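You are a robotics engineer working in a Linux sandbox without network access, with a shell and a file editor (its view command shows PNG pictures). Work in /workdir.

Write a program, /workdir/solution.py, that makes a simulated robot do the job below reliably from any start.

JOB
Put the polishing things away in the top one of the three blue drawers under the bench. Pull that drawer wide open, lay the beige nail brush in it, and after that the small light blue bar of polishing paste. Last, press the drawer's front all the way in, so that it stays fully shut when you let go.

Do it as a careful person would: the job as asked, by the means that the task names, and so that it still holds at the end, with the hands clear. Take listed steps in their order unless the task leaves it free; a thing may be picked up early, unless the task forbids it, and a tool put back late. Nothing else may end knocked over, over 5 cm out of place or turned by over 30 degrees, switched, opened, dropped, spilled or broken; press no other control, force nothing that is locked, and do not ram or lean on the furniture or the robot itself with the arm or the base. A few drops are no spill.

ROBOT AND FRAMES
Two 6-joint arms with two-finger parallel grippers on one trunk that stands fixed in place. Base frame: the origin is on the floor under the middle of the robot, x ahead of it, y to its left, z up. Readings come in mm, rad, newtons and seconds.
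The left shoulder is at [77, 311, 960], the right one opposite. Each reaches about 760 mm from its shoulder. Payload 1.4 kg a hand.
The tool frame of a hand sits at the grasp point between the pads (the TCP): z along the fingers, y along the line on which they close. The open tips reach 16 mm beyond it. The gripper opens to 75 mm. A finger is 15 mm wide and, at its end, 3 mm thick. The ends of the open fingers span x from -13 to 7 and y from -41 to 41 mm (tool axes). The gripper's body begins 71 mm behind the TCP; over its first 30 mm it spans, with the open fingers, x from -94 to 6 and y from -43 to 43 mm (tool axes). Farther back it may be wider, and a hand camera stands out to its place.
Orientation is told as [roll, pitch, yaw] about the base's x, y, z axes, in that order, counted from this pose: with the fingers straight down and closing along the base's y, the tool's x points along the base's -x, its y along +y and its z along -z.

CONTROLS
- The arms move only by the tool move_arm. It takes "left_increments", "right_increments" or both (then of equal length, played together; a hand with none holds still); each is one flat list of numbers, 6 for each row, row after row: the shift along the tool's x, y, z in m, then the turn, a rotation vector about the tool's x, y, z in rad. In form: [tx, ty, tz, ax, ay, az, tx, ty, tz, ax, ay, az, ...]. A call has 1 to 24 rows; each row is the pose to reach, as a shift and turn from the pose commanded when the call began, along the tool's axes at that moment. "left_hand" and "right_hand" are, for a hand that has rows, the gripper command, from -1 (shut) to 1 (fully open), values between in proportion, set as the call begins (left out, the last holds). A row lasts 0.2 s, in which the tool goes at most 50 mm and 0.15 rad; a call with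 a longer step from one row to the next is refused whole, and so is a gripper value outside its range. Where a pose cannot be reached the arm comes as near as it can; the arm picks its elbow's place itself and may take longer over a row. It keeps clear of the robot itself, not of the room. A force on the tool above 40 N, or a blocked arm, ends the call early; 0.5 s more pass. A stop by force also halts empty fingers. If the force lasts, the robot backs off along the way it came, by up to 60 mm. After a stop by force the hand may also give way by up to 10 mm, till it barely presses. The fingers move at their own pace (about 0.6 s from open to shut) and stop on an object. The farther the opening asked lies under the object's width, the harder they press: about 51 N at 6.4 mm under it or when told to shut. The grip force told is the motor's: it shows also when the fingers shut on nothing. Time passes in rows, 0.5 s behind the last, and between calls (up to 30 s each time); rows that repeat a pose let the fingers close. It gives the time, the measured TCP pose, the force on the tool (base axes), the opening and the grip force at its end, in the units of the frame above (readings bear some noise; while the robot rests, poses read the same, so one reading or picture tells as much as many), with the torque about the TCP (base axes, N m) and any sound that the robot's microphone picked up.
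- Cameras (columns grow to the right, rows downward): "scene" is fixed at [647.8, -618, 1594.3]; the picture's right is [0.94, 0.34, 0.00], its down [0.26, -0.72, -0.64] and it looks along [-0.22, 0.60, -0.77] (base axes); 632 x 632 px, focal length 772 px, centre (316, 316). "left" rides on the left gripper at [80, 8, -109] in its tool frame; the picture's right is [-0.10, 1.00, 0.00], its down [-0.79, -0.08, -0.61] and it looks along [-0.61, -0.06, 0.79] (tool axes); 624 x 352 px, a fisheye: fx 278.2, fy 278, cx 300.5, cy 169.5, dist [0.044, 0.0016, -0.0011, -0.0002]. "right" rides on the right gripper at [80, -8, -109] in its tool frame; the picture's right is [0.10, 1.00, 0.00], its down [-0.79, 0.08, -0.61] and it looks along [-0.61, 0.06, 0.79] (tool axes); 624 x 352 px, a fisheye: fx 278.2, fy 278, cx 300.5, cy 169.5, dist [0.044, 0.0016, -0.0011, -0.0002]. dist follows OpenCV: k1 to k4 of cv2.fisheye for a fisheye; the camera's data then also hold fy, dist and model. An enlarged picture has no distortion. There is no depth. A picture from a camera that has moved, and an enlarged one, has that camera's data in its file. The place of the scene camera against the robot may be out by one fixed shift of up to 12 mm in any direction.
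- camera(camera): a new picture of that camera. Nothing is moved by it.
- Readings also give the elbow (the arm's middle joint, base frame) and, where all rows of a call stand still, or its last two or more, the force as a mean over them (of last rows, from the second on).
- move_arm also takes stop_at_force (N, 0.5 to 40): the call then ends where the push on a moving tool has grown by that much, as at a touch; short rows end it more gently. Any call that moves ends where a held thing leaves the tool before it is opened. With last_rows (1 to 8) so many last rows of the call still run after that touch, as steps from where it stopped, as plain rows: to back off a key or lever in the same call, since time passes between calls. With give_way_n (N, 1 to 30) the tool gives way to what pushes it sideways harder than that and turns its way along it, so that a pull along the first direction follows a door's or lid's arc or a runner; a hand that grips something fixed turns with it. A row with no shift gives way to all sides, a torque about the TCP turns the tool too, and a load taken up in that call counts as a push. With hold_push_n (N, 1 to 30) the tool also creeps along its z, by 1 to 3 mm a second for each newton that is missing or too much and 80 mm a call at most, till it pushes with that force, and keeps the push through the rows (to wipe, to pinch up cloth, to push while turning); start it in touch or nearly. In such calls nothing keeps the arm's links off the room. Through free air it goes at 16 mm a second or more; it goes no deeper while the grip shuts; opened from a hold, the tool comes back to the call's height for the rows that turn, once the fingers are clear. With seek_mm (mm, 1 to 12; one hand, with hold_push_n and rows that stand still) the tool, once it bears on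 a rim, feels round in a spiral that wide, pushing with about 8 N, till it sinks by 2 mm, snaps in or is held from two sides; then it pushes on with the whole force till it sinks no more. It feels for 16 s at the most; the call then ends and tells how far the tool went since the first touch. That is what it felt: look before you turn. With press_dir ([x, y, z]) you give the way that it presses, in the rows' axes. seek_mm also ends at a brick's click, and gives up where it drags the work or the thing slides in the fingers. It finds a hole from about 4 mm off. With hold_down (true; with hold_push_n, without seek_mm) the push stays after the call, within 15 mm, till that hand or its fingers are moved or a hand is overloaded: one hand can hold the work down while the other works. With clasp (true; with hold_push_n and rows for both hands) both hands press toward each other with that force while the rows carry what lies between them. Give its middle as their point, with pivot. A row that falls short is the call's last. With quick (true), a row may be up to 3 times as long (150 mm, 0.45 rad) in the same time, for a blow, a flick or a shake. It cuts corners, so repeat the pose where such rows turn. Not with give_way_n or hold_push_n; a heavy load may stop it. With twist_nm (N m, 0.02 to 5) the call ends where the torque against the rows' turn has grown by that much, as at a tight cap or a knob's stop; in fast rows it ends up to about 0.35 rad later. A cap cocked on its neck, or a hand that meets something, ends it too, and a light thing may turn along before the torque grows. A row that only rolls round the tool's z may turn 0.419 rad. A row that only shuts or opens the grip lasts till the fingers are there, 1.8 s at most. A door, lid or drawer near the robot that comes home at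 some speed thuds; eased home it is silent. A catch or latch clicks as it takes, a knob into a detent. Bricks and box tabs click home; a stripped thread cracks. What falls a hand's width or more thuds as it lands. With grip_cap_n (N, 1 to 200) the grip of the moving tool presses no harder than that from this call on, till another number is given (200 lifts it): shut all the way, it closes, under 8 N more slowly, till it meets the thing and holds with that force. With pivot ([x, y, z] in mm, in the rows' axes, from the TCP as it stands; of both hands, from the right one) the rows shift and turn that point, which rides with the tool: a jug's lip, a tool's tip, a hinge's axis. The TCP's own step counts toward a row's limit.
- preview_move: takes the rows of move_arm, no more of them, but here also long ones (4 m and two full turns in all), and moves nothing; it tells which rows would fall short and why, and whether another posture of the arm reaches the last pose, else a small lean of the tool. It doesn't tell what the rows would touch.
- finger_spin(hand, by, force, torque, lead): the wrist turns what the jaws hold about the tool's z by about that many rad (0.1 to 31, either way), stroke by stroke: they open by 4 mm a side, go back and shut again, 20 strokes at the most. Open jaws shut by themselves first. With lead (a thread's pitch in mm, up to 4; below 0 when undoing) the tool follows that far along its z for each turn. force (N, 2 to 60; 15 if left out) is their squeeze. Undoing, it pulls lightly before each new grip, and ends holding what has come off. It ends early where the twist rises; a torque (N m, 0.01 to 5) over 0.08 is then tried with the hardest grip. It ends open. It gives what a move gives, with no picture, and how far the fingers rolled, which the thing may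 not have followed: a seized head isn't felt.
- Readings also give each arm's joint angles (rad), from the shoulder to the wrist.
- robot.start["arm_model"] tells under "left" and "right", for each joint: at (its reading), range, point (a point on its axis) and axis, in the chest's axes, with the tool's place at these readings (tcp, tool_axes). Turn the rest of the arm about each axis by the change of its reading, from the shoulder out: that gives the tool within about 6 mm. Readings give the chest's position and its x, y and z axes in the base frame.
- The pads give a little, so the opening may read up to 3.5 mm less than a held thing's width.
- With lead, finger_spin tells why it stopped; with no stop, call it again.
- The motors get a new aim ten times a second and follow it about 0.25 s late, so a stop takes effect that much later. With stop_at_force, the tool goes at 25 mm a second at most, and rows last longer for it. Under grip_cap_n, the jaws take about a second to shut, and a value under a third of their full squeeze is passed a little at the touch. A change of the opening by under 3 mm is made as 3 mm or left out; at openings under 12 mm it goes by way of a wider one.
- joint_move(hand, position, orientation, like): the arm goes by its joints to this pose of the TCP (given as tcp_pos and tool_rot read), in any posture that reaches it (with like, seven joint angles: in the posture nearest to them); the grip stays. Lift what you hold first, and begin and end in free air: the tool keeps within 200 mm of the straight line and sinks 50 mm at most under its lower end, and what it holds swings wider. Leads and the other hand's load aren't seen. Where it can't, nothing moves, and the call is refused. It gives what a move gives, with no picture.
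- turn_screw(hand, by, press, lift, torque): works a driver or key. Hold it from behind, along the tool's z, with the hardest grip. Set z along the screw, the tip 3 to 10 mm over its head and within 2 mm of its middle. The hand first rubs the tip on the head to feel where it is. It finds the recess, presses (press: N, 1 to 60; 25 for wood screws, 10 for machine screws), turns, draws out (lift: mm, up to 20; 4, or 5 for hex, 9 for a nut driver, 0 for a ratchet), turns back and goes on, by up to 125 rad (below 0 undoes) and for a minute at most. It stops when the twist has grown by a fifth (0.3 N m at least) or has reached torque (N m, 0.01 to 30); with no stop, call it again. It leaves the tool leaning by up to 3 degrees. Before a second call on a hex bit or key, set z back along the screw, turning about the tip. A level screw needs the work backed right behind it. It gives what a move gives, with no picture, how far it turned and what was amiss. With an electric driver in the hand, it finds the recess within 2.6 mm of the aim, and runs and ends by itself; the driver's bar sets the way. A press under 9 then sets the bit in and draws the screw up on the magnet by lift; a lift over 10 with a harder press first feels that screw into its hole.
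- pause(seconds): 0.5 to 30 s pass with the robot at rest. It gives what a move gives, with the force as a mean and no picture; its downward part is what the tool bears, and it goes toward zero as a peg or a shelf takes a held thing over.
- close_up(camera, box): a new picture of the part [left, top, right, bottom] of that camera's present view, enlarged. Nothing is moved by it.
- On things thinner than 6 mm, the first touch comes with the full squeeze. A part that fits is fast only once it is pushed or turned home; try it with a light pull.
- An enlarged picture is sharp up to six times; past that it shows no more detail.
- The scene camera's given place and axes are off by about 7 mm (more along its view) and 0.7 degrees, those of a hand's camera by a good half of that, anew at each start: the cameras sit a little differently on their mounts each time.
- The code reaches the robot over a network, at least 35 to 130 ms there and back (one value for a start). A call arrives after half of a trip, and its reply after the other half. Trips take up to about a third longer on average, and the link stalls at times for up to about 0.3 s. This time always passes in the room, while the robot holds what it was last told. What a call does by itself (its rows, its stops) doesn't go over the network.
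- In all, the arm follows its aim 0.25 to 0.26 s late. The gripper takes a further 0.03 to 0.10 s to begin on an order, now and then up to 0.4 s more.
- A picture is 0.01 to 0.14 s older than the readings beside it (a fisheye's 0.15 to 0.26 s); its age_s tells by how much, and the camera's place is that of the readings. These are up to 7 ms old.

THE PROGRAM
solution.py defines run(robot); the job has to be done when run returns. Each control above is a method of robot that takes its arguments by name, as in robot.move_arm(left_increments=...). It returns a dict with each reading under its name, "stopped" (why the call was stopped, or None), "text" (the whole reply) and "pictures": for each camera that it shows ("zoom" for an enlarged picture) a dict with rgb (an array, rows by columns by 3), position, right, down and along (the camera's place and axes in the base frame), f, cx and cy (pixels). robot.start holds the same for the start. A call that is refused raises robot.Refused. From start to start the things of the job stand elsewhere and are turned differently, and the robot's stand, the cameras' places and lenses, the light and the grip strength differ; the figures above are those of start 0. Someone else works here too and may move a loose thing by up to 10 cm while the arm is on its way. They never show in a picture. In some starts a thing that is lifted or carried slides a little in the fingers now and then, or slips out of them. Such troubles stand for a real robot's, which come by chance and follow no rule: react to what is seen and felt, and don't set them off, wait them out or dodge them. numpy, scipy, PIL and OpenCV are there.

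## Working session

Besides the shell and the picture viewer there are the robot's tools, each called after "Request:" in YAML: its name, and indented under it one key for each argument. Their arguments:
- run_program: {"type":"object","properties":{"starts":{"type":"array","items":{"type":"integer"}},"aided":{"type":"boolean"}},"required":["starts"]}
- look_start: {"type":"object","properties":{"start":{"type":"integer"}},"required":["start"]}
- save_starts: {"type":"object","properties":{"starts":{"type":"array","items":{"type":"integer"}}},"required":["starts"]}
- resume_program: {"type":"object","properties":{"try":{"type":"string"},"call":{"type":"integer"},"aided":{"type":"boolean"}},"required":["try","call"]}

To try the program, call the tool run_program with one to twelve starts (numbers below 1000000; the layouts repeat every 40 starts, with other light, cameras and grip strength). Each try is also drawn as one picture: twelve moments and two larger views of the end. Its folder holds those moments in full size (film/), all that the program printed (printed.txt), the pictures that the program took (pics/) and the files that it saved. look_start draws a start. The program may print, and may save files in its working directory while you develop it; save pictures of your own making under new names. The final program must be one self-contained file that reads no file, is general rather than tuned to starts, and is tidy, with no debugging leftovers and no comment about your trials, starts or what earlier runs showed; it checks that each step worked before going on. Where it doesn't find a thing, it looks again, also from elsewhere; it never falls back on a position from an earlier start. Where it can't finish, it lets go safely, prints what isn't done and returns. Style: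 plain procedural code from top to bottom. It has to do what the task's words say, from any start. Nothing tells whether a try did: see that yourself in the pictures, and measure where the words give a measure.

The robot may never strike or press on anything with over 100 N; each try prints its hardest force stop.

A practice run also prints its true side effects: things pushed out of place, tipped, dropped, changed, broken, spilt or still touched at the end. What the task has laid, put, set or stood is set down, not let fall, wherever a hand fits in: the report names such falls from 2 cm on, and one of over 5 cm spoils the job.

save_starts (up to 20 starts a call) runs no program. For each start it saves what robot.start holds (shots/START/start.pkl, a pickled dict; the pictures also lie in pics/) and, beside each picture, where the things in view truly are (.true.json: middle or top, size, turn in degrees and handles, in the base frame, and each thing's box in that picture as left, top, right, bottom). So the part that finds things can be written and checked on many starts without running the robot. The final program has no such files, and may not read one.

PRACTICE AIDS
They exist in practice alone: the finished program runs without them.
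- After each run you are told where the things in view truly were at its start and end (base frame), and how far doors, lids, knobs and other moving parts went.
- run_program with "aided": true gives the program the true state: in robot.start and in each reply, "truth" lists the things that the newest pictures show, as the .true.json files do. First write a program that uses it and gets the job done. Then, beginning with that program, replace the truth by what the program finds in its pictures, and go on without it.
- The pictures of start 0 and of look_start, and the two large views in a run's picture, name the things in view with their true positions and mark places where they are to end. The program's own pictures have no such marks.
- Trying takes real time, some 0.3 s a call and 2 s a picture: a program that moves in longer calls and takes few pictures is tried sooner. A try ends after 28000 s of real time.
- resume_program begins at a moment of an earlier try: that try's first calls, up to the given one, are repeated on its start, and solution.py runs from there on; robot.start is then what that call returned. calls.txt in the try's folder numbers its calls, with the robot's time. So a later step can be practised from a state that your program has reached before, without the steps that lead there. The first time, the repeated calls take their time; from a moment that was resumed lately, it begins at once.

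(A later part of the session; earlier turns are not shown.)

```bash
cd /workdir; cat dev/parts/e_vision* dev/parts/f_things*
```

```text
# ---------------------------------------------------------------- pictures

def given_camera(picture):
    """The camera's place and axes (right, down, along) as the picture gives them."""
    u, _, v = np.linalg.svd(np.stack([picture["right"], picture["down"], picture["along"]], 1))
    return np.asarray(picture["position"], float), u @ v


def shifted(camera, shift):
    return camera[0] + shift[:3], turn(shift[3:6]) @ camera[1]


def true_camera(job, view, error):
    """Where the camera truly was for a view, if this is its error."""
    if view["eye"] == "scene":
        return shifted(given_camera(view), error)
    place, axes = as_true(job, view["eye"], view["tool"], error)
    mount = shifted(job["mount"][view["eye"]], error[9:] + np.r_[job["mount shift"][view["eye"]], 0, 0, 0])
    return place + axes @ mount[0], axes @ mount[1]


def project(view, camera, points):
    """The pixels that show these points."""
    c = (np.asarray(points, float) - camera[0]) @ camera[1]
    if view.get("model") == "fisheye":
        off_axis = np.hypot(c[..., 0], c[..., 1]) + 1e-9
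        angle = np.arctan2(off_axis, c[..., 2])
        scale = angle * np.polyval([*view["dist"][::-1], 1.0], angle ** 2) / off_axis
    else:
        scale = 1 / np.maximum(c[..., 2], 1.0)
    return [view["cx"], view["cy"]] + np.array([view["f"], view.get("fy", view["f"])]) * scale[..., None] * c[..., :2]


def cast(view, camera, pixels, height):
    """Where the rays of these pixels meet a level plane; rays that miss it end far away."""
    flat = (np.asarray(pixels, float) - [view["cx"], view["cy"]]) / [view["f"], view.get("fy", view["f"])]
    depth = np.ones_like(flat[..., :1])
    if view.get("model") == "fisheye":
        angle = bent = np.linalg.norm(flat, axis=-1, keepdims=True)
        for _ in range(6):
            angle = bent / np.polyval([*view["dist"][::-1], 1.0], angle ** 2)
        flat, depth = unit(flat) * np.sin(angle), np.cos(angle)
    rays = np.concatenate([flat, depth], -1) @ camera[1].T
    return camera[0] + rays * abs(height - camera[0][2]) / np.maximum(-rays[..., 2:], 1e-3)


def sample(image, pixels, outside=np.nan):
    return map_coordinates(image, [pixels[..., 1] - 0.5, pixels[..., 0] - 0.5], order=1, cval=outside)


def colour_cast(colours, grey_pixels):
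    """The camera's tint, read off pixels that are known to be grey."""
    seen = np.stack([sample(colours[..., k], grey_pixels) for k in range(3)], -1)
    seen = seen[np.isfinite(seen).all(1)]
    seen = seen - seen.mean(1, keepdims=True)
    seen = seen[np.abs(seen).max(1) < 0.25]
    return np.median(seen, 0) if len(seen) else np.zeros(3, np.float32)


def finger_points(points, opening):
    """Points given for a shut finger, on both fingers at this opening, in the tool frame."""
    points = np.asarray(points, float) + [0, opening / 2, 0]
    return np.stack([points, points * [1, -1, 1]])


def learn_mount(job, view, opening):
    """Find how a hand's camera sits on its mount, from the fingers' outlines in all its pictures so far."""
    hand = view["eye"]
    place, axes = job["mount"][hand]
    starts = np.array([(7, 1.5, 12), (7, 5.5, -15), (-9, 0, 16), (-32, 0, -14)])
    ends = np.array([(7, 5.5, -15), (7, 22, -53), (-32, 0, -14), (-51, 0, -42)])
    outline = finger_points(starts + np.linspace(0.1, 0.9, 5)[:, None, None] * (ends - starts), opening)
    ahead = finger_points(starts + np.linspace(0.11, 0.91, 5)[:, None, None] * (ends - starts), opening)
    along = unit(project(view, (place, axes), ahead) - project(view, (place, axes), outline)).reshape(-1, 2)
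    shifts = np.stack(grid(np.arange(-8, 8.1, 0.5), np.arange(-8, 8.1, 0.8), np.arange(-14, 14.1, 1.4)), 1) @ axes.T
    pixels = project(view, (place + shifts[:, None], axes), outline.reshape(-1, 3))
    across = 1.2 * along[:, ::-1] * [1, -1]
    edges = sum(np.abs(sample(view[kind], pixels + across, 0) - sample(view[kind], pixels - across, 0))
                for kind in ("light", "blue"))
    job["mount votes"][hand] += np.tanh(edges / 0.3).sum(1)
    job["mount shift"][hand] = shifts[np.argmax(job["mount votes"][hand] - 0.03 * (shifts ** 2).sum(1))]


def hidden_by_gripper(job, view, opening):
    """The pixels of a hand's camera that show its own gripper or lie outside its lens."""
    place, axes = job["mount"][view["eye"]]
    hidden = np.zeros(view["light"].shape, np.uint8)
    tips = finger_points([(7, 0, 14), (-9, 0, 16), (7, 2, 14), (7, 6, -15), (-32, 0, -14)], opening)
    roots = finger_points([(7, 6, -15), (-32, 0, -14), (7, 23, -53), (7, 23, -65), (-62, 0, -60), (7, 0, -65)], opening)
    body = np.stack(grid([7, -94], [-58, 0, 58], [-63, -100]), 1)
    for part in (*tips, *roots, body):
        outline = project(view, (place + job["mount shift"][view["eye"]], axes), part)
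        cv2.fillConvexPoly(hidden, cv2.convexHull(outline.astype(np.int32)), 1)
    hidden = cv2.dilate(hidden, np.ones((9, 9), np.uint8))
    row, column = np.indices(hidden.shape)
    hidden[np.hypot(column - view["cx"], row - view["cy"]) > 1.11 * view["f"]] = 1
    return hidden


def hidden_by_arms(job, view):
    """The pixels of the scene camera that show the robot's arms."""
    hidden, camera = np.zeros(view["light"].shape, np.uint8), given_camera(view)
    for hand in HANDS:
        pose = read_pose(job, hand)
        centres, radii = robot_balls(job, hand, pose, joint_angles(hand, pose)[0], opening_of(job, hand))
        sizes = (radii + 10) * view["f"] / np.linalg.norm(centres - camera[0], axis=1)
        for (column, row), size in zip(project(view, camera, centres), sizes):
            cv2.circle(hidden, (int(column), int(row)), int(size), 1, -1)
    return hidden


def make_view(job, eye, picture):
    """A picture with its log brightness ("light"), its blueness ("blue") and the pixels that are of no use.

    Blueness is about 0.3 on the drawer fronts, 0 on grey things and -1 on the bench's orange edge.
    """
    view = dict(picture, eye=eye)
    camera = given_camera(view)
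    colours = np.log(cv2.GaussianBlur(view["rgb"].astype(np.float32), (0, 0), 0.7) + 4)
    if eye == "scene" and job["bench"] is not None:
        top = np.stack(grid(np.arange(20, 240, 10), np.arange(-200, 400, 10), [BENCH_TOP]), 1)
        grey = project(view, camera, from_bench(job, top))
    elif eye == "scene":
        body = np.stack(grid(np.linspace(-60, -28, 5), np.linspace(-15, 15, 5), np.linspace(-170, -80, 10)), 1)
        grey = project(view, camera, np.vstack([p + body @ a.T for p, a in (read_pose(job, h) for h in HANDS)]))
    else:
        axes = camera[1] @ job["mount"][eye][1].T
        view["tool"] = camera[0] - axes @ job["mount"][eye][0], axes
        fingers = finger_points(np.stack(grid([7], [3, 6, 9], np.linspace(-55, -35, 8)), 1), opening_of(job, eye))
        grey = project(view, job["mount"][eye], fingers.reshape(-1, 3))
    red, green, blue = np.moveaxis(colours - colour_cast(colours, grey), -1, 0)
    view.update(light=(red + green + blue) / 3, blue=(green + blue) / 2 - red, green=green - (red + blue) / 2)
    if eye == "scene":
        view["hidden"] = hidden_by_arms(job, view)
    else:
        if opening_of(job, eye) > 60 or eye not in job["mount shift"]:
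            learn_mount(job, view, opening_of(job, eye))
        view["hidden"] = hidden_by_gripper(job, view, opening_of(job, eye))
    return view


def behind_boxes(eye, points, boxes, share=0.97):
    """Which points are hidden from the eye by one of the boxes (low corner, high corner)."""
    crossings = (np.asarray(boxes, float) - eye) / (points - eye + 1e-9)[..., None, None, :]
    enters, leaves = crossings.min(-2).max(-1), crossings.max(-2).min(-1)
    return ((enters < leaves) & (enters > 0) & (enters < share)).any(-1)


# ---------------------------------------------------- seeing the furniture

STRIP, FRONT_LEVEL, FRONT_SIDE, BAR, BAR_END = range(5)


def box_outline(eye, low, high, spacing):
    """Points on a box's outline as seen from the eye: place, direction of the edge and a way into the box."""
    corners, marks = np.array([low, high], float), []
    for along, a, b in ((1, 0, 2), (2, 0, 1)):
        for i, j in ((0, 0), (0, 1), (1, 0), (1, 1)):
            if ((eye[a] > corners[i, a]) == i) != ((eye[b] > corners[j, b]) == j):
                inward = np.eye(3)[a] * (1 - 2 * i) + np.eye(3)[b] * (1 - 2 * j)
                for t in np.arange(low[along] + spacing / 2, high[along], spacing):
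                    place = np.zeros(3)
                    place[[along, a, b]] = t, corners[i, a], corners[j, b]
                    marks.append((place, np.eye(3)[along], inward))
    return marks


def furniture_marks(eye, out):
    """The furniture's edges that can be seen from the eye when the top drawer is so far out.

    Gives, for each mark, its place, its edge's direction, a way to the coloured side, its kind
    and whether it moves with the top drawer.
    """
    x, y, z = np.eye(3)
    strip = (BENCH_EDGE, BENCH_END, BENCH_UNDERSIDE), (BENCH_EDGE + 2, 750, BENCH_TOP - 1)
    marks = [(*m, STRIP, False) for m in box_outline(eye, *strip, 18) if m[1][1]]
    for top in (True, False):
        low = (FRONT_FACE - out * top, -FRONT_HALF, FRONT_SEAM if top else FRONT_FOOT)
        high = (FRONT_BACK - out if top and out > 20 else low[0] + 6, FRONT_HALF, FRONT_TOP if top else FRONT_SEAM)
        marks += [(*m, FRONT_LEVEL if m[1][1] else FRONT_SIDE, top) for m in box_outline(eye, low, high, 14)
                  if m[0][2] != FRONT_SEAM or (top and out > 150)]
    for height in HANDLE_HEIGHTS:
        top = height == HANDLE_HEIGHTS[0]
        middle = height * z - out * top * x
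        marks += [(middle + t * y, y, z, BAR, top) for t in np.linspace(-48, 48, 14)]
        marks += [(middle + s * HANDLE_HALF * y + t * z, z, s * y, BAR_END, top) for s in (-1, 1) for t in (-1, 0, 1)]
    marks = [np.array(column) for column in zip(*marks)]
    solids = [((BENCH_EDGE + 4, BENCH_END, BENCH_UNDERSIDE + 3), (700, 1000, BENCH_TOP - 3)),
              ((FRONT_FACE - out + 4, -DRAWER_HALF, FRONT_SEAM + 3), (400, DRAWER_HALF, DRAWER_RIM))]
    seen = ~behind_boxes(eye, marks[0], solids)
    return [column[seen] for column in marks]


def find_marks(job, view, camera, marks, reach):
    """Search across each mark for its edge.

    Gives which were found, where, the directions of the searches, and which marks were in view.
    """
    place, along, inward, kind = marks[:4]
    pixel = project(view, camera, from_bench(job, place))
    tangent = unit(project(view, camera, from_bench(job, place + along)) - pixel)
    inside = unit(project(view, camera, from_bench(job, place + inward)) - pixel)
    across = tangent[:, ::-1] * [1, -1]
    across *= np.sign((across * inside).sum(1, keepdims=True))
    across[kind == BAR_END] = inside[kind == BAR_END]
    steps = np.arange(-reach, reach + 0.1, 0.5)

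    def profile(offset, image=view["blue"], outside=np.nan):
        return sample(image, pixel[:, None] + across[:, None] * (steps + offset)[..., None], outside)

    within, beyond = (profile(0.5) + profile(1.5)) / 2, (profile(-0.5) + profile(-1.5)) / 2
    radius = HANDLE_RADIUS * view["f"] / np.linalg.norm(from_bench(job, place) - camera[0], axis=1, keepdims=True)
    core = np.maximum(radius - 1, 0)
    grey_bar = np.minimum(profile(radius + 1) - profile(core), profile(-radius - 1) - profile(-core)) / 0.16
    score = np.select([kind[:, None] == STRIP, kind[:, None] == BAR],
                      [(beyond - within) / 0.7 * (within < -0.4), grey_bar * (profile(0) > -0.25)],
                      (within - beyond) / 0.22 * (within > 0.12) * (beyond > -0.4))
    free = (profile(0, view["hidden"], 1) == 0) & ~behind_boxes(camera[0], from_bench(job, place), ROBOT_BODY)[:, None]
    score = np.nan_to_num(score) * free
    best = np.argmax(np.minimum(score, 1.0) * (1 - 0.3 * np.abs(steps) / reach) + 0.2 * score, 1)
    found = (score[np.arange(len(best)), best] > 0.4) & (np.abs(steps[best]) < reach)
    return found, pixel + across * steps[best][:, None], across, free[:, len(steps) // 2]


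def line_up(job, view, camera, spread, out, out_spread):
    """Fit the camera and the top drawer's travel so that the furniture's edges lie on those of the view.

    The fit has seven parts: spread turns the first six into the camera's shift, out_spread the last into travel.
    Gives the fit, its covariance, and the marks in view: their kinds, whether they move and whether they agree.
    """
    def pixels(x, places, moving):
        places = places - np.outer(moving, [out_spread * x[6], 0, 0])
        return project(view, shifted(camera, spread @ x[:6]), from_bench(job, places))

    x = np.zeros(7)
    handle = np.array([[-out, 0, HANDLE_HEIGHTS[0]]])
    doubt = np.linalg.norm([pixels(step, handle, [1]) - pixels(x, handle, [1]) for step in np.eye(7)])
    every = (STRIP, FRONT_LEVEL, FRONT_SIDE, BAR, BAR_END)
    for share, kinds in ((1.6, every[:3]), (1.0, every[:3]), (0.6, every[:4]), (1.0, (STRIP, FRONT_LEVEL, BAR, BAR_END)),
                         (0.3, every), (0.0, every)):
        reach = round(np.clip(share * doubt, 4, 45))
        moved = shifted(camera, spread @ x[:6])
        marks = furniture_marks(to_bench(job, moved[0]), out + out_spread * x[6])
        found, pixel, across, in_view = find_marks(job, view, moved, marks, reach)
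        places, kind, moving = marks[0] + np.outer(marks[4], [out_spread * x[6], 0, 0]), marks[3], marks[4]
        used = found & np.isin(kind, kinds)
        x, covariance = solve(lambda v: ((pixels(v, places, moving) - pixel) * across).sum(1)[used], x, max(reach / 5, 0.8))
    agrees = found & (np.abs(((pixels(x, places, moving) - pixel) * across).sum(1)) < 1.5)
    return x, covariance, kind[in_view], moving[in_view], agrees[in_view]


def camera_slope(job, view):
    """Where a view's camera was, and how it shifts and turns with each part of its error."""
    error = job["error"][view["eye"]]
    camera = true_camera(job, view, error)
    others = [true_camera(job, view, error + 1e-5 * step) for step in np.eye(len(error))]
    return camera, np.array([np.r_[place - camera[0], turn_between(camera[1], axes)] for place, axes in others]).T / 1e-5


def learn_from(job, view, camera, slope, doubt, out_spread):
    """Line a view up with the furniture. Gives the change in the errors that its camera depends on, and their new doubt.

    Notes in the view its true camera, how many marks agree with it ("agreeing", 0 if it doesn't line up)
    and how far out it shows the top drawer ("out", or None).
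    """
    spread = np.linalg.cholesky(slope @ doubt @ slope.T + np.diag([1.7, 1.7, 1.7, 0.006, 0.006, 0.006]) ** 2)
    x, covariance, kind, moving, agrees = line_up(job, view, camera, spread, job["out"], out_spread)
    view.update(camera=camera, agreeing=0, out=None)
    DEBUG("locate", view["eye"], agrees.sum() >= max(30, 0.4 * len(agrees)) and x @ x < 45, np.array([x @ x, agrees.sum(), len(agrees), agrees[moving & (kind < BAR)].sum(), (moving & (kind < BAR)).sum(), job["out"] + out_spread * x[6], out_spread * covariance[6, 6] ** .5]))
    if agrees.sum() < max(30, 0.4 * len(agrees)) or x @ x > 45:
        return np.zeros(len(doubt)), doubt
    view.update(camera=shifted(camera, spread @ x[:6]), agreeing=agrees.sum())
    front = moving & (kind < BAR)
    sharp = out_spread * np.sqrt(covariance[6, 6]) < 1.5 + job["out"] / 50
    if sharp and agrees[moving].sum() >= 12 and agrees[front].sum() >= 0.4 * front.sum():
        view["out"] = job["out"] + out_spread * x[6]
    gain = doubt @ slope.T @ np.linalg.inv(spread).T
    return gain @ x[:6], doubt - gain @ (np.eye(6) - covariance[:6, :6]) @ gain.T


def locate(job, view, out_spread=0.5):
    """Find the view's true camera by the furniture, and learn the errors of its arm from that."""
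    eye = view["eye"]
    change, job["doubt"][eye] = learn_from(job, view, *camera_slope(job, view), job["doubt"][eye], out_spread)
    job["error"][eye] = job["error"][eye] + change
    return view


def take_view(job, eye):
    return make_view(job, eye, job["robot"].camera(camera=eye)["pictures"][eye])


def look(job, eye):
    """Take a picture and locate it. Where the drawer is open, its travel is less sure."""
    return locate(job, take_view(job, eye), 0.5 + job["out"] / 100)


def guess_bench(view):
    """The bench frame, roughly: a long thin orange edge with a blue cabinet under it."""
    camera = given_camera(view)
    orange = (view["blue"] < -0.55).astype(np.uint8)
    orange -= cv2.morphologyEx(orange, cv2.MORPH_OPEN, np.ones((31, 31), np.uint8))
    front = ((view["blue"] > 0.15) & (view["blue"] < 0.6)).astype(np.float32)
    points = cast(view, camera, np.argwhere(orange)[:, ::-1] + 0.5, (BENCH_TOP + BENCH_UNDERSIDE) / 2)
    points = points[np.hypot(points[:, 0], points[:, 1]) < 1300]
    yaws, bins = np.radians(np.arange(-100, 100, 0.5)), np.arange(200, 1000, 5.0)
    votes = np.array([np.histogram(points @ level(yaw), bins)[0] for yaw in yaws], np.float32)
    votes = cv2.GaussianBlur(votes, (0, 0), 1.5)
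    side, height = grid(np.arange(-FRONT_HALF - 100, FRONT_HALF + 100, 12.0), np.arange(120.0, FRONT_TOP, 25.0))
    face = np.stack([0 * side + FRONT_FACE, side, height], 1)
    edge = np.array([(BENCH_EDGE, y, BENCH_TOP - 15) for y in np.arange(BENCH_END - 100, BENCH_END + 100, 4.0)])
    slab = [((BENCH_EDGE, BENCH_END, BENCH_UNDERSIDE), (700, 1000, BENCH_TOP))]
    near_orange = cv2.dilate(orange, np.ones((5, 5), np.uint8)).astype(np.float32)
    best, most = (0.0, None), votes.max() + 1e-9
    for _ in range(5):
        i, j = np.unravel_index(votes.argmax(), votes.shape)
        axes = turn(yaws[i] * UP)
        for aside in np.arange(-900, 900, 8.0):
            origin = axes @ [bins[j] + 2.5 - BENCH_EDGE, aside, 0]
            seen = ~behind_boxes((camera[0] - origin) @ axes, face, slab)
            on_face = sample(front, project(view, camera, origin + face @ axes.T), 0) * seen
            on_edge = sample(near_orange, project(view, camera, origin + edge @ axes.T), 0)
            score = on_face @ np.where(np.abs(side) < FRONT_HALF, 1, -1) + 2 * on_edge @ np.sign(edge[:, 1] - BENCH_END)
            if score * votes[i, j] / most > best[0]:
                best = score * votes[i, j] / most, (origin, axes)
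        votes[max(i - 12, 0):i + 13, max(j - 12, 0):j + 13] = 0
    return best[1] if best[0] > 20 else None


def refine_bench(job, views, bench):
    """Improve a guess at the bench frame by all the views. Gives how many marks agree with it, and the frame."""
    doubt = np.diag([40.0, 50.0, 0.06]) ** 2
    for view in views:
        trial = dict(job, bench=bench)
        camera, slope = camera_slope(trial, view)
        by_bench = -np.c_[np.eye(6)[:, :2], np.r_[np.cross(UP, camera[0] - bench[0]), UP]]
        change, doubt = learn_from(trial, view, camera, np.c_[by_bench, slope],
                                   block_diag(doubt, job["doubt"][view["eye"]]), 0.5)
        bench, doubt = (bench[0] + [change[0], change[1], 0], about("z", change[2]) @ bench[1]), doubt[:3, :3]
    DEBUG("bench", bench[0], np.degrees([heading(bench[1][:, 0])]), np.sqrt(np.diag(doubt)) * [1, 1, 57], [view["agreeing"] for view in views])
    return sum(view["agreeing"] for view in views), bench


def new_job(robot):
    """All that the program knows and learns."""
    job = {"robot": robot, "reading": robot.start, "command": {},
           "bench": None, "out": 0.0, "taken": np.zeros(DRAWER_SPOTS.shape[:2], bool),
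           "things": {}, "handled": set(), "laid": [], "doubted": np.zeros(3),
           "mount": {}, "mount shift": {}, "mount votes": {hand: 0.0 for hand in HANDS},
           "error": {"scene": 0 * SCENE_ERROR}, "doubt": {"scene": np.diag(SCENE_ERROR ** 2)}}
    for hand in HANDS:
        place, axes = job["command"][hand] = read_pose(job, hand)
        camera = given_camera(robot.start["pictures"][hand])
        job["mount"][hand] = (camera[0] - place) @ axes, axes.T @ camera[1]
        job["error"][hand], job["doubt"][hand] = 0 * ARM_ERROR, np.diag(ARM_ERROR ** 2)
        make_view(job, hand, robot.start["pictures"][hand])
    return job

# ------------------------------------------------------- seeing the things

def rounded_block(length, width, foot, top, radius, rounding):
    """Points that span a block with round corners and a rounded top."""
    corner = level(np.radians([0, 45, 90]))
    rings = [[length / 2 - radius, width / 2 - radius, z] + (radius - inset) * corner
             for z, inset in ((foot, rounding / 2), (top - rounding, 0.0), (top, rounding))]
    return np.vstack([np.vstack(rings) * [a, b, 1] for a in (-1, 1) for b in (-1, 1)])


def outlines(name):
    """A thing's outline as it stands, and then for each way that it may have tumbled.

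    Each is points about the middle of its foot, and how crisp the outline is at each of them.
    """
    length, width, height = SIZE[name]
    if name == BRUSH:
        solid, rolls = rounded_block(length, width, 14.0, height, 10.5, 2.5), (-np.pi / 2, np.pi / 2, np.pi)
        bristle_tips = np.stack(grid([-39, 39], [-12, 12], [1]), 1)
        whole = np.vstack([solid, bristle_tips])
    else:
        solid, rolls = rounded_block(length, width, 0.0, height, 2.0, 1.5), (np.pi / 2,)
        whole = solid
    crisp = np.where(np.arange(len(whole)) < len(solid), 1.0, 0.4)
    tumbled = [(whole - height / 2 * UP) @ about("x", roll).T + (height if roll == np.pi else width) / 2 * UP
               for roll in rolls]
    return [(solid, crisp)] + [(points, crisp) for points in tumbled]


def fine_detail(view, size):
    """For each pixel, the contrast of what is finer there than so many pixels."""
    light, disc = cv2.GaussianBlur(view["light"], (0, 0), 0.8), cv2.getStructuringElement(cv2.MORPH_ELLIPSE, (size, size))
    return cv2.morphologyEx(light, cv2.MORPH_CLOSE, disc) - cv2.morphologyEx(light, cv2.MORPH_OPEN, disc)


def above(image, value, softness=0.08):
    return np.clip((image - value) / softness + 0.5, 0, 1)


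def colour_fit(view, name):
    """For each pixel, from 0 to 1, how well its colour fits the thing."""
    tint = view["blue"] * (-1 if name == BRUSH else 1)
    return (above(tint, 0.19) * above(-tint, -0.66) * above(-np.abs(view["green"] - 0.04), -0.11, 0.04)
            * above(view["light"], np.median(view["light"]) - 1.1, 0.3))


def small_patches(view, name, floor):
    """The patches of the thing's colour that are not too large to belong to it."""
    coloured = cv2.morphologyEx((colour_fit(view, name) > 0.5).astype(np.uint8), cv2.MORPH_OPEN, np.ones((3, 3), np.uint8))
    count, patches = cv2.connectedComponents(coloured * (view["hidden"] == 0))
    places, labels = cast(view, view["camera"], np.argwhere(patches)[:, ::-1] + 0.5, floor + 15), patches[patches > 0]
    small = [False] + [np.ptp(places[labels == k], axis=0).max() < 240 for k in range(1, count)]
    return np.array(small, np.uint8)[patches]


def appearances(view, name, floor):
    """The ways in which a thing may show: an outline, and how well each pixel fits its inside.

    On the dark bench, a thing's top may glare. A tumbled brush shows its bristles.
    """
    brightest = view["rgb"].max(2).astype(np.float32)
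    glare = above(brightest, 0.93 * np.percentile(brightest, 99.8), 12) * above(view["blue"] * (-1 if name == BRUSH else 1), -0.06)
    like = np.maximum(colour_fit(view, name), glare * (floor == BENCH_TOP))
    bristles = above(fine_detail(view, 21 if view["eye"] == "scene" else 13), 0.28, 0.15) * above(-view["blue"], -0.15)
    bristles = cv2.morphologyEx(bristles * (name == BRUSH), cv2.MORPH_CLOSE, np.ones((7, 7), np.uint8))
    standing, *tumbled = outlines(name)
    return [(*standing, like)] + [(*outline, np.maximum(like, bristles)) for outline in tumbled]


def outline_match(view, appearance, guesses, margin):
    """How well each guess (x, y, z, yaw) has fitting pixels just inside its outline and not just outside."""
    points, crisp, like = appearance
    pixels = project(view, view["camera"], guesses[:, None, :3] + points @ np.swapaxes(about("z", guesses[:, 3]), 1, 2))
    outward = level(np.linspace(0, 2 * np.pi, 20, endpoint=False))[:, :2]
    outermost = np.argmax(pixels @ outward.T, 1)
    corners = np.take_along_axis(pixels, outermost[..., None], 1)
    sides = np.roll(corners, -1, 1) - corners
    edge = corners + np.array([0.17, 0.5, 0.83])[:, None, None, None] * sides
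    weight = np.linalg.norm(sides, axis=-1)
    across = unit(sides[..., ::-1] * [1, -1])
    edge = edge + COLOUR_BLEED * across
    across = across * (1.0 + margin * weight.sum(1) / 300)[:, None, None]
    weight *= np.minimum(crisp[outermost], np.roll(crisp[outermost], -1, 1))
    seen = sample(view["hidden"], edge, 1) == 0
    core = (edge + corners.mean(1, keepdims=True)) / 2
    inside = 0.7 * sample(like, edge - across, 0) + 0.3 * sample(like, core, 0)
    match = (weight * seen * (inside - sample(like, edge + across, 0))).sum((0, 2))
    return match / ((weight * np.where(seen, 1, 0.4)).sum((0, 2)) + 1e-9)


def fit_thing(view, appearance, guess):
    """Refine a guess at a thing's place. Gives how well its outline then matches, and the place."""
    chance = np.random.default_rng(0)
    sight, best = unit(guess[:3] - view["camera"][0]), guess
    for size in (6.0, 4.0, 3.0, 2.0, 1.3, 0.8, 0.5):
        steps = chance.normal(0, size, (250, 5))
        tries = best + np.c_[steps[:, :3] * [0.6, 0.6, 0.3] + steps[:, 4:] * sight, 0.025 * steps[:, 3]]
        scores = outline_match(view, appearance, tries, size) - 0.0015 * (tries[:, 2] - guess[2]) ** 2
        best = tries[np.argsort(scores)[-12:]].mean(0)
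    return outline_match(view, appearance, best[None], 2.0)[0], best


def best_fit(view, name, floor, fit):
    """The better of what fit gives for a standing thing and, unless that is very good, for a tumbled one."""
    standing, *tumbled = appearances(view, name, floor)
    fits = [fit(standing)]
    if fits[0][0] < 0.88:
        fits += [(score - 0.05, place) for score, place in map(fit, tumbled)]
        DEBUG("tumbled?", np.array([100 * f[0] for f in fits]))
    return max(fits, key=lambda pair: pair[0])


def find_thing(job, view, name, floor):
    """How well and where the view shows a thing lying on the bench's top or the drawer's floor: (x, y, z, yaw)."""
    if floor == BENCH_TOP:
        low, high = (BENCH_EDGE - 10, BENCH_END), (BENCH_CLEAR - 10, 650)
    else:
        low, high = (FRONT_BACK - job["out"], -DRAWER_HALF), (DRAWER_BACK - job["out"], DRAWER_HALF)
    near_colour = cv2.dilate(small_patches(view, name, floor), np.ones((15, 15), np.uint8)) > 0

    def fit(appearance):
        solid = cv2.erode(appearance[2], np.ones((5, 5), np.uint8)) > 0.5
        pixels = np.argwhere(solid & near_colour & (view["hidden"] == 0))[:, ::-1] + 0.5
        places = cast(view, view["camera"], pixels, floor + SIZE[name][2] - 9)
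        flat, steep = to_bench(job, places)[:, :2], unit(view["camera"][0] - places)[:, 2] > 0.2
        places = np.unique(np.round(places[((flat > low) & (flat < high)).all(1) & steep, :2] / 7), axis=0) * 7
        if not len(places):
            return 0.0, None
        which, yaws = grid(np.random.default_rng(0).permutation(len(places))[:900], np.radians(np.arange(0, 180, 20)))
        guesses = np.c_[places[which], 0 * yaws + floor, yaws]
        rough, found = outline_match(view, appearance, guesses, 6.0), []
        for _ in range(3):
            guess = guesses[np.argmax(rough)]
            rough[np.linalg.norm(guesses[:, :2] - guess[:2], axis=1) < 40] = -1
            score, place = fit_thing(view, appearance, guess)
            on_contents = gaps_to_contents(job, place[None, :3], 14.0)[0] < 0
            found.append((score - 0.12 * on_contents, place))
        return max(found, key=lambda pair: pair[0])

    score, place = best_fit(view, name, floor, fit)
    DEBUG("find", view["eye"], name[:4], floor, round(100 * score), *([] if place is None else [to_bench(job, place[:3]), np.degrees([place[3] - bench_yaw(job)])]))
    return score, place


def see_contents(job, view):
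    """Note which spots of the open drawer's floor the view shows to be taken, and which free."""
    out = job["out"]
    spots = DRAWER_SPOTS - [out, 0, 0]
    pixels = project(view, view["camera"], from_bench(job, spots))
    hidden = cv2.dilate(view["hidden"], np.ones((9, 9), np.uint8))
    walls = [(np.subtract(low, 5), np.add(high, 5)) for low, high in furniture_boxes(out) if high[2] > DRAWER_FLOOR]
    seen = ((sample(hidden, pixels, 1) == 0) & ~behind_boxes(to_bench(job, view["camera"][0]), spots, walls, 1.0)
            & ~behind_boxes(view["camera"][0], from_bench(job, spots), ROBOT_BODY))
    taken = (fine_detail(view, 15) > 0.1) | (np.abs(view["blue"]) > 0.22)
    taken = cv2.dilate(taken.astype(np.uint8), np.ones((3, 3), np.uint8))
    job["taken"] = np.where(seen, sample(taken, pixels, 0) > 0, job["taken"])
```

```bash
cd /workdir; cat dev/parts/g_drawer* dev/parts/h_plan*
```

```text
# ------------------------------------------------------------ getting ready

def make_room(job, hand):
    """Put the other hand out of this one's way."""
    rest(job, HANDS[1 - HANDS.index(hand)])


def viewpoint(job, hand, target, distance, yaw, lean):
    """A pose from which the hand's camera sees the target, as like the wish as there is room for, or None."""
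    farther, aside, leans = grid([0.85, 1.0, 1.2, 1.5, 1.9, 2.4], np.arange(-1.6, 1.61, 0.16), np.arange(0.0, 1.11, 0.1))
    axes = tool_axes(yaw + aside, leans)
    cameras = target - distance * farther[:, None] * (axes @ unit([-0.33, 0, 1]))
    poses = cameras - axes @ job["mount"][hand][0], axes
    in_sight = ~behind_boxes(target, cameras, np.add(ROBOT_BODY, [[-25], [25]]), 1.0)
    gaps = clearance(job, hand, poses, FULL_OPENING) * in_sight
    cost = aside ** 2 + 3 * (leans - lean) ** 2 + 2 * np.log(farther) ** 2 + 0.05 * np.maximum(35 - gaps, 0)
    best = np.argmin(cost + 100 * (gaps < 18) + 100 * (motor_angles(job, hand, poses)[1] < 8))
    return (poses[0][best], axes[best]) if gaps[best] >= 18 else None


def aim_at(job, hand, target, distance, yaw, lean):
    """Take the hand's camera to where it sees the target. Tells whether it got there."""
    pose = viewpoint(job, hand, target, distance, yaw, lean)
    if pose is None:
        return False
    make_room(job, hand)
    return travel(job, hand, pose)


def find_bench(job):
    """Find the bench in the pictures of all cameras. If they leave a doubt, turn the hands where they are and look again."""
    for yaw in (None, -0.7, 0.7, 0.0):
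        if yaw is not None:
            for hand in HANDS:
                command(job, hand, (job["command"][hand][0], tool_axes(yaw, 0.2)))
        views = [take_view(job, eye) for eye in ("right", "scene", "left")]
        fits = [refine_bench(job, views, guess) for guess in map(guess_bench, views) if guess is not None]
        agreeing, bench = max(fits, key=lambda pair: pair[0], default=(0, None))
        if agreeing >= 150:
            job["bench"] = bench
            for view in views:
                locate(job, view)
            return
    raise Trouble("the blue drawers were not found")


def learn_arm(job, hand):
    """Look at the drawers from several sides, to learn where the hand truly is. Tells whether they were seen."""
    located = 0
    for aside, lean in ((-0.6, 0.7), (0.6, 0.7), (0.0, 0.35), (0.0, 0.8), (-0.3, 0.5), (0.3, 0.5)):
        if located < 3 and aim_at(job, hand, from_bench(job, HANDLE_HEIGHTS[0] * UP), 290, bench_yaw(job) + aside, lean):
            located += look(job, hand)["agreeing"] > 0
    return located > 0


# --------------------------------------------------------------- the drawer

def slide_poses(job, way, outs):
    """The hand's poses at the drawer's front for these travels of the drawer.

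    A way is: where along the front, how high, how far out, the side that the gripper's body lies on,
    its swivel, and its tilt below level with the drawer shut, half out and out.
    """
    aside, height, depth, side, swivel, shut, half, wide = (np.asarray(part, float)[..., None] for part in way)
    t = np.clip(outs / DRAWER_TRAVEL, 0, 1)
    tilt = shut + (half - shut) * np.minimum(2 * t, 1) + (wide - half) * np.maximum(2 * t - 1, 0)
    axes = job["bench"][1] @ about("y", tilt) @ about("z", swivel) @ about("x", side * np.pi / 2) @ about("y", np.pi / 2)
    return from_bench(job, np.stack(np.broadcast_arrays(depth - outs, aside, height), -1)), axes


def slide_pose(job, way, out):
    places, axes = slide_poses(job, way, np.array([out]))
    return places[0], axes[0]


def plan_slide(job, asides, height, depth, opening):
    """The hand and the way that have most room to move the drawer over its whole travel."""
    ways = np.array(grid(asides, [height], [depth], [-1, 1], np.radians([-30, -15, 0, 15, 30]), np.radians([20, 30, 40]),
                         np.radians([20, 35, 50, 65, 80]), np.radians([35, 50, 65, 80, 92, 104])))
    ways = ways[:, (ways[5] <= ways[6] + 0.1) & (ways[6] <= ways[7])]
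    outs = np.linspace(0, DRAWER_TRAVEL + 10, 7)
    places, axes = slide_poses(job, ways, outs)
    best = -np.inf, None, None
    for hand in HANDS:
        gaps = [clearance(job, hand, (places[:, k], axes[:, k]), opening, out, skip=14) for k, out in enumerate(outs)]
        gaps += [clearance(job, hand, backed_off((places[:, k], axes[:, k]), 70), opening, outs[k], skip=14) for k in (0, -1)]
        gaps, spare = np.min(gaps, 0), motor_angles(job, hand, (places, axes))[1].min(1)
        score = (np.minimum(gaps, 28) + 0.5 * np.minimum(spare, 25) - 1000 * (gaps <= 0)
                 - 8 * np.abs(ways[4]) - 5 * (ways[7] - ways[5]) - 8 * np.abs(ways[5] - 0.55))
        k = np.argmax(score)
        DEBUG("slide", hand, ways[:4, k], np.degrees(ways[4:, k]), "gap", gaps[k].round(), "spare", spare[k].round())
        if gaps[k] > 0 and score[k] > best[0]:
            best = score[k], hand, ways[:, k]
    if best[1] is None:
        raise Trouble("the top drawer is out of reach")
    return best[1:]


def drawer_seen(job, eye):
    """Take a picture and note how far out it shows the top drawer. Tells whether it did show that."""
    view = take_view(job, eye)
    camera = true_camera(job, view, job["error"][eye])
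    outs = np.arange(0, DRAWER_TRAVEL + 1, 8.0)
    marks = [furniture_marks(to_bench(job, camera[0]), out) for out in outs]
    votes = [(find_marks(job, view, camera, m, 6)[0] & m[4]).sum() for m in marks]
    guess = outs[np.argmax(votes * np.where(np.abs(outs - job["out"]) < 25, 1, 0.6))]
    DEBUG("votes", guess, votes)
    if locate(dict(job, out=guess), view, 12.0)["out"] is None:
        return False
    job["out"] = float(np.clip(view["out"], 0, DRAWER_TRAVEL))
    return True


def measure_drawer(job, hand):
    """See how far out the top drawer is: from where the hand is, or else from elsewhere."""
    if job["out"] > 30 and drawer_seen(job, hand):
        return True
    for aside, lean in ((0.0, 0.3), (-0.6, 0.5), (0.6, 0.5), (0.0, 0.7)):
        front = from_bench(job, [-job["out"], 0, HANDLE_HEIGHTS[0]])
        if aim_at(job, hand, front, 300, bench_yaw(job) + aside, lean) and drawer_seen(job, hand):
            return True
    rest_both(job)
    return drawer_seen(job, "scene")


def bear_on(job, hand, direction, goal, force):
    """Ease the hand on along a direction until it is level with the goal, or meets this force."""
    for _ in range(16):
        there = (goal[0] - true_pose(job, hand)[0]) @ direction < 0
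        DEBUG("bear", to_bench(job, true_pose(job, hand)[0]), job["reading"][hand + "_wrist_force"] @ job["bench"][1], OUT(job))
        if there or np.linalg.norm(job["reading"][hand + "_wrist_force"]) > force or nudge(job, hand, 4 * direction, step=2):
            return


def on_handle(job, hand):
    return abs(opening_of(job, hand) - 2 * HANDLE_RADIUS) < 4


def pull_handle(job, hand, way):
    """Take the top handle, pull it out as far as it goes and let go of it. Tells whether it stayed in the fingers."""
    grasp, held = slide_pose(job, way, job["out"]), False
    if not go_straight(job, hand, backed_off(grasp, 30), 15, opening=36):
        settle(job, hand, backed_off(grasp, 30))
        if not nudge(job, hand, grasp[0] - true_pose(job, hand)[0], step=10):
            settle(job, hand, grasp)
            nudge(job, hand, opening=0, grip_cap_n=200)
    DEBUG("grip", opening_of(job, hand), to_bench(job, true_pose(job, hand)[0]))
    if on_handle(job, hand):
        if not follow(job, hand, slide_poses(job, way, np.linspace(job["out"], DRAWER_TRAVEL + 10, 60)), step=12):
            bear_on(job, hand, -job["bench"][1][:, 0], slide_pose(job, way, DRAWER_TRAVEL - 4), 33)
        job["out"] = float(np.clip(-to_bench(job, true_pose(job, hand)[0])[0], 0, DRAWER_TRAVEL))
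        held = on_handle(job, hand)
    relax(job, hand)
    nudge(job, hand, opening=28)
    back_off(job, hand)
    return held


def open_drawer(job):
    """Pull the top drawer wide open. Where no picture shows how far it came, the hand's own travel tells that."""
    hand, way = plan_slide(job, [0.0], HANDLE_HEIGHTS[0], 0.0, 20)
    for _ in range(5):
        make_room(job, hand)
        felt = travel(job, hand, backed_off(slide_pose(job, way, job["out"]), 70))
        if felt:
            look(job, hand)
            felt = pull_handle(job, hand, way)
        if (measure_drawer(job, hand) or felt) and job["out"] > DRAWER_TRAVEL - 20:
            return
    raise Trouble("the top drawer did not come wide open")


def shut_drawer(job):
    """Press the top drawer's front all the way in, with the fingertips."""
    job["things"].clear()
    job["taken"][:] = False
    hand, way = plan_slide(job, [-115.0, 115.0], 645.0, FRONT_FACE - 13, 0)
    make_room(job, hand)
    inward = job["bench"][1][:, 0]
    for press in (20, 28, 36, 36):
        start, slow = job["out"] + 25, min(job["out"] + 24, 50)
        if not travel(job, hand, backed_off(slide_pose(job, way, start), 70), shut=True):
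            continue
        stopped = (go_straight(job, hand, slide_pose(job, way, start), 20)
                   or follow(job, hand, slide_poses(job, way, np.linspace(start, slow, 60)), step=12)
                   or follow(job, hand, slide_poses(job, way, np.linspace(slow, 10, 10)), step=3))
        if not stopped:
            bear_on(job, hand, inward, slide_pose(job, way, 10.0), 33)
            bear_on(job, hand, inward, slide_pose(job, way, -25.0), press)
            DEBUG("pressed", to_bench(job, true_pose(job, hand)[0]), job["reading"][hand + "_wrist_force"] @ job["bench"][1], OUT(job))
        job["out"] = float(np.clip(way[2] - to_bench(job, true_pose(job, hand)[0])[0], 0, DRAWER_TRAVEL))
        relax(job, hand)
        back_off(job, hand)
        if measure_drawer(job, hand) and job["out"] < 2.5:
            return
    raise Trouble("the top drawer was not seen to stay fully shut")

# ------------------------------------------------- planning with the things

def floor_of(place):
    return BENCH_TOP if place[2] > FRONT_TOP else DRAWER_FLOOR


def lean_of(pose):
    return np.arccos(-pose[1][..., 2, 2])


def yaw_of(pose):
    """The horizontal direction of the fingers, square to the line on which they close."""
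    return np.arctan2(-pose[1][..., 0, 1], pose[1][..., 1, 1])


def tip_depth(lean):
    """How far the fingertips reach below the TCP."""
    return np.maximum(5 * np.sin(lean) + 13 * np.cos(lean), 16 * np.cos(lean) - 9 * np.sin(lean))


def raised(pose, height):
    return pose[0] + height * UP, pose[1]


def withdrawn(pose, distance):
    """The pose so far upward and back along the fingers."""
    return pose[0] + distance * unit(UP - pose[1][..., 2]), pose[1]


def one_of(poses, k):
    return poses[0][k], poses[1][k]


def tightness(gaps, wanted):
    """The cost of leaving less room than wanted; an overlap is ruled out."""
    return np.where(gaps > 0, 5 * np.maximum(1 - gaps / wanted, 0) ** 2, np.inf)


def tilt_cost(tilt):
    return 4 * tilt ** 2


def touching(name, poses, along, height, tilt):
    """Where the hand is when the low end of a tilted thing first touches, if the thing lies flat at these poses."""
    reach = SIZE[name][0] / 2 - np.sign(tilt) * along
    ahead = np.sign(tilt) * reach * (1 - np.cos(tilt)) + height * np.sin(tilt)
    rise = reach * np.abs(np.sin(tilt)) - height * (1 - np.cos(tilt))
    return poses[0] + ahead[:, None] * level(yaw_of(poses)) + rise[:, None] * UP, poses[1]


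def place_options(job, hand, name, along, height, lean):
    """The ways to lay a thing on the free floor of the drawer, if it was taken so far along, so high and with this lean.

    Gives their costs, the hand's poses at the first touch and at the end, and the thing's places.
    """
    length, width, _ = SIZE[name]
    inward, aside, yaws = grid(np.arange(90, 320, 12.0) - job["out"], np.arange(-144, 145, 12.0),
                               bench_yaw(job) + np.radians(np.arange(-105, 106, 15)))
    middles = from_bench(job, np.c_[inward, aside, 0 * aside + DRAWER_FLOOR])
    spine = middles[:, None] + level(yaws)[:, None] * (np.linspace(-0.5, 0.5, 5)[:, None] * (length - width)) + 15 * UP
    walls = [box for box in furniture_boxes(job["out"]) if box[1][2] > DRAWER_FLOOR]
    room = np.minimum(gaps_to_boxes(to_bench(job, spine), width / 2, walls), gaps_to_loose(job, spine, width / 2, name))
    room = room.min(1) - 6
    which, leans = grid(np.flatnonzero(room > 0), np.radians(np.arange(10, 53, 6)))
    heights = np.maximum(height, tip_depth(leans))
    poses = middles[which] + along * level(yaws[which]) + heights[:, None] * UP, tool_axes(yaws[which], leans)
    touch = touching(name, poses, along, height, lean - leans)
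    spare = np.minimum(motor_angles(job, hand, poses)[1], motor_angles(job, hand, touch)[1] + 5) - 3
    which, poses, touch, spare = which[spare > 0], one_of(poses, spare > 0), one_of(touch, spare > 0), spare[spare > 0]
    gaps = np.min([clearance(job, hand, poses, width + 22, skip=14, but=name),
                   clearance(job, hand, withdrawn(touch, 12), width, skip=10, but=name) - 4,
                   clearance(job, hand, withdrawn(touch, 40), width, but=name) - 6], 0)
    cost = tightness(room[which], 28) + tightness(gaps, 22) + tightness(spare, 18)
    return cost, touch, poses, np.c_[middles[which], yaws[which]]


def laying_costs(job, name):
    """For each hand that can lay the thing in the drawer: the costs and leans of its best ways to."""
    found = {}
    for hand in HANDS:
        cost, _, poses, _ = place_options(job, hand, name, -5.0, SIZE[name][2] / 2 + 3, 1.0)
        leans = lean_of(poses).round(2)
        if np.isfinite(cost).any():
            found[hand] = np.array([(cost[leans == lean].min(), lean) for lean in np.unique(leans)]).T
    return found


def plan_grasp(job, name, place, laying):
    """The best grasp of a thing at this place, such that it can then be laid in the drawer.

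    The jaws may come askew: they turn the thing as they shut.
    """
    length, _, height = SIZE[name]
    ends, skews, leans, rolls, alongs = grid([0, np.pi], np.radians(np.arange(-48, 49, 8)), np.radians(np.arange(0, 81, 4)),
                                             np.radians([-8, -4, 0, 4, 8]), np.linspace(-0.4, 0.16, 8) * length)
    heights = tip_depth(leans) + np.maximum(height - 25, 1.5 + 30 * np.abs(rolls))
    grasps = (place[:3] + alongs[:, None] * level(place[3] + ends) + heights[:, None] * UP,
              tool_axes(place[3] + ends + skews, leans, rolls))
    awkward = 6 * skews ** 2 + 50 * rolls ** 2 + 25 * (alongs / length) ** 2
    best = {"cost": np.inf}
    for hand, (lay_costs, lay_leans) in laying.items():
        q, spare = motor_angles(job, hand, grasps)
        near = np.flatnonzero(spare > 2)
        poses = one_of(grasps, near)
        centres, radii = robot_balls(job, hand, poses, q[near], FULL_OPENING)
        slack = np.minimum(*(gaps_to_thing(centres + lift * UP, radii, name, place).min(1) for lift in (0, 10)))
        gaps = np.minimum(clearance(job, hand, poses, FULL_OPENING, skip=14, but=name),
                          clearance(job, hand, raised(poses, ABOVE), FULL_OPENING, but=name))
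        cost = (awkward[near] + 2 * tightness(slack, 11) + tightness(gaps, 16) + tightness(spare[near], 14)
                + (lay_costs + tilt_cost(leans[near, None] - lay_leans)).min(1))
        if len(cost) and cost.min() < best["cost"]:
            k = np.argmin(cost)
            best = {"cost": cost[k], "hand": hand, "pose": one_of(poses, k), "along": alongs[near[k]]}
    return best


def shoves(job, name, place):
    """Ways to move a thing on the bench with shut fingertips: their cost, the tips' path and the thing's place after.

    A push beside one end turns it about the other end. A light press on its top draws it toward the edge.
    """
    length, width, height = SIZE[name]
    ways = []
    for end, side, angle in zip(*grid([-1, 1], [-1, 1], np.radians([22, 36, 50]))):
        along, ahead = end * level(place[3]), side * level(place[3] + np.pi / 2)
        pivot, swings = place[:3] - 0.5 * length * along, about("z", end * side * np.linspace(0, angle, 4))
        contact = place[:3] + 0.32 * length * along - (width / 2 + 5) * ahead + (height / 2 - 1) * UP
        ways.append((3.0, np.vstack([contact - 13 * ahead, pivot + swings @ (contact - pivot)]),
                     np.r_[pivot + swings[-1] @ (place[:3] - pivot), place[3] + end * side * angle]))
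    for back, aside in zip(*grid([-35, -60, -90], [-40, 0, 40])):
        shift = job["bench"][1] @ [back, aside, 0]
        contact = place[:3] - 0.15 * width * unit(shift) + (height + 9) * UP
        ways.append((0.3 * height, np.vstack([contact, contact - 10 * UP + np.linspace(0, 1, 4)[:, None] * shift]),
                     place + np.r_[shift, 0]))
    return [way for way in ways if 20 < to_bench(job, way[2][:3])[0] < BENCH_CLEAR - 50]


def cost_after_shove(job, name, place, after, laying):
    """How hard it will be to grasp a shoved thing, which may slide a little farther than planned."""
    costs = []
    for overshoot in (0.0, 15.0):
        end = after + np.r_[overshoot * unit((after - place)[:3]), 0]
        costs.append(min(plan_grasp(job, name, end, laying)["cost"], 20 + to_bench(job, end[:3])[0] / 5))
    return np.mean(costs)


def plan_shoves(job, name, place, laying):
    """For each hand, its best way to bring a thing into a place where either hand can grasp it."""
    length, width, height = SIZE[name]
    asides, leans, rolls = grid(np.radians(np.arange(-45, 46, 15)), np.radians(np.arange(24, 86, 5)),
                                np.radians([-60, -30, 0, 30, 60]))
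    best = {hand: {"cost": np.inf} for hand in HANDS}
    for effort, tips, after in shoves(job, name, place):
        spine = after[:3] + np.linspace(-0.5, 0.5, 5)[:, None] * (length - width) * level(after[3]) + 10 * UP
        effort += tightness(gaps_to_loose(job, spine, width / 2, name).min(), 20)
        then = None
        for hand in HANDS:
            axes = tool_axes(heading(place[:3] - ARM_ROOT[hand]) + asides, leans) @ about("z", rolls)
            paths = tips[:, None] - axes @ [-3, 0, 10], np.repeat(axes[None], len(tips), 0)
            q, spare = motor_angles(job, hand, paths)
            centres, radii = robot_balls(job, hand, paths, q, 0.0)
            slack = np.minimum(gaps_to_thing(centres[0], radii, name, place).min(1) + 2,
                               gaps_to_thing(centres[-1, :, 4:], radii[4:], name, after).min(1))
            gaps = np.minimum(clearance(job, hand, paths, 0.0, skip=14, but=name).min(0),
                              clearance(job, hand, raised(one_of(paths, 0), ABOVE), 0.0))
            cost = effort + asides ** 2 + rolls ** 2 + tightness(slack, 8) + tightness(gaps, 14) + tightness(spare.min(0), 10)
            k = np.argmin(cost)
            if cost[k] < best[hand]["cost"]:
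                then = then or cost_after_shove(job, name, place, after, laying)
                if cost[k] + then < best[hand]["cost"]:
                    best[hand] = {"cost": cost[k] + then, "hand": hand, "pose": (paths[0][0, k], axes[k]),
                                  "push": tips - tips[0], "after": after}
    return list(best.values())


def plan_taking(job, name, handicap):
    """The best first move on a thing: a grasp, or a shove where that makes the grasp much easier."""
    place, laying = job["things"][name], laying_costs(job, name)
    plans = [plan_grasp(job, name, place, {hand: laying[hand]}) for hand in laying]
    if floor_of(place) == BENCH_TOP and not any(plan["cost"] < EASY for plan in plans):
        plans += plan_shoves(job, name, place, laying)
    plans = [plan for plan in plans if plan["cost"] < (WORST if floor_of(place) == BENCH_TOP else FAIR)]
    return min(plans, key=lambda plan: plan["cost"] + handicap[plan["hand"]], default={})


def cost_of_next(job, name, place):
    """How hard it will be to put the other thing away once this one lies at this place."""
    later = dict(job, things={**job["things"], name: place})
    cost = 0.0
    for following in job["things"].keys() - {name, *job["laid"]}:
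        laying = laying_costs(later, following)
        cost += min(40, *(plan_grasp(later, following, job["things"][following] + [0, 0, 0, angle], laying)["cost"]
                          + 4 * abs(angle) for angle in (0.0, -0.8, 0.8)))
    return cost


def plan_places(job, name, plan):
    """Some places in the drawer for a thing, best first: the hand's first touch and last pose, and the thing's place."""
    height = plan["pose"][0][2] - job["things"][name][2]
    cost, touch, poses, places = place_options(job, plan["hand"], name, plan["along"], height, lean_of(plan["pose"]))
    cost = cost + tilt_cost(lean_of(plan["pose"]) - lean_of(poses))
    chosen = []
    while len(chosen) < 10 and np.isfinite(cost).any():
        k = np.argmin(cost)
        chosen.append((cost[k] + cost_of_next(job, name, places[k]), k))
        cost[np.linalg.norm(places[:, :2] - places[k, :2], axis=1) < 22] = np.inf
    DEBUG("places", *[np.r_[c, to_bench(job, places[k, :3])[:2].round(), np.degrees([places[k, 3] - bench_yaw(job), lean_of(poses)[k]])] for c, k in sorted(chosen)[:2]])
    return [(one_of(touch, k), one_of(poses, k), places[k]) for _, k in sorted(chosen)]
```

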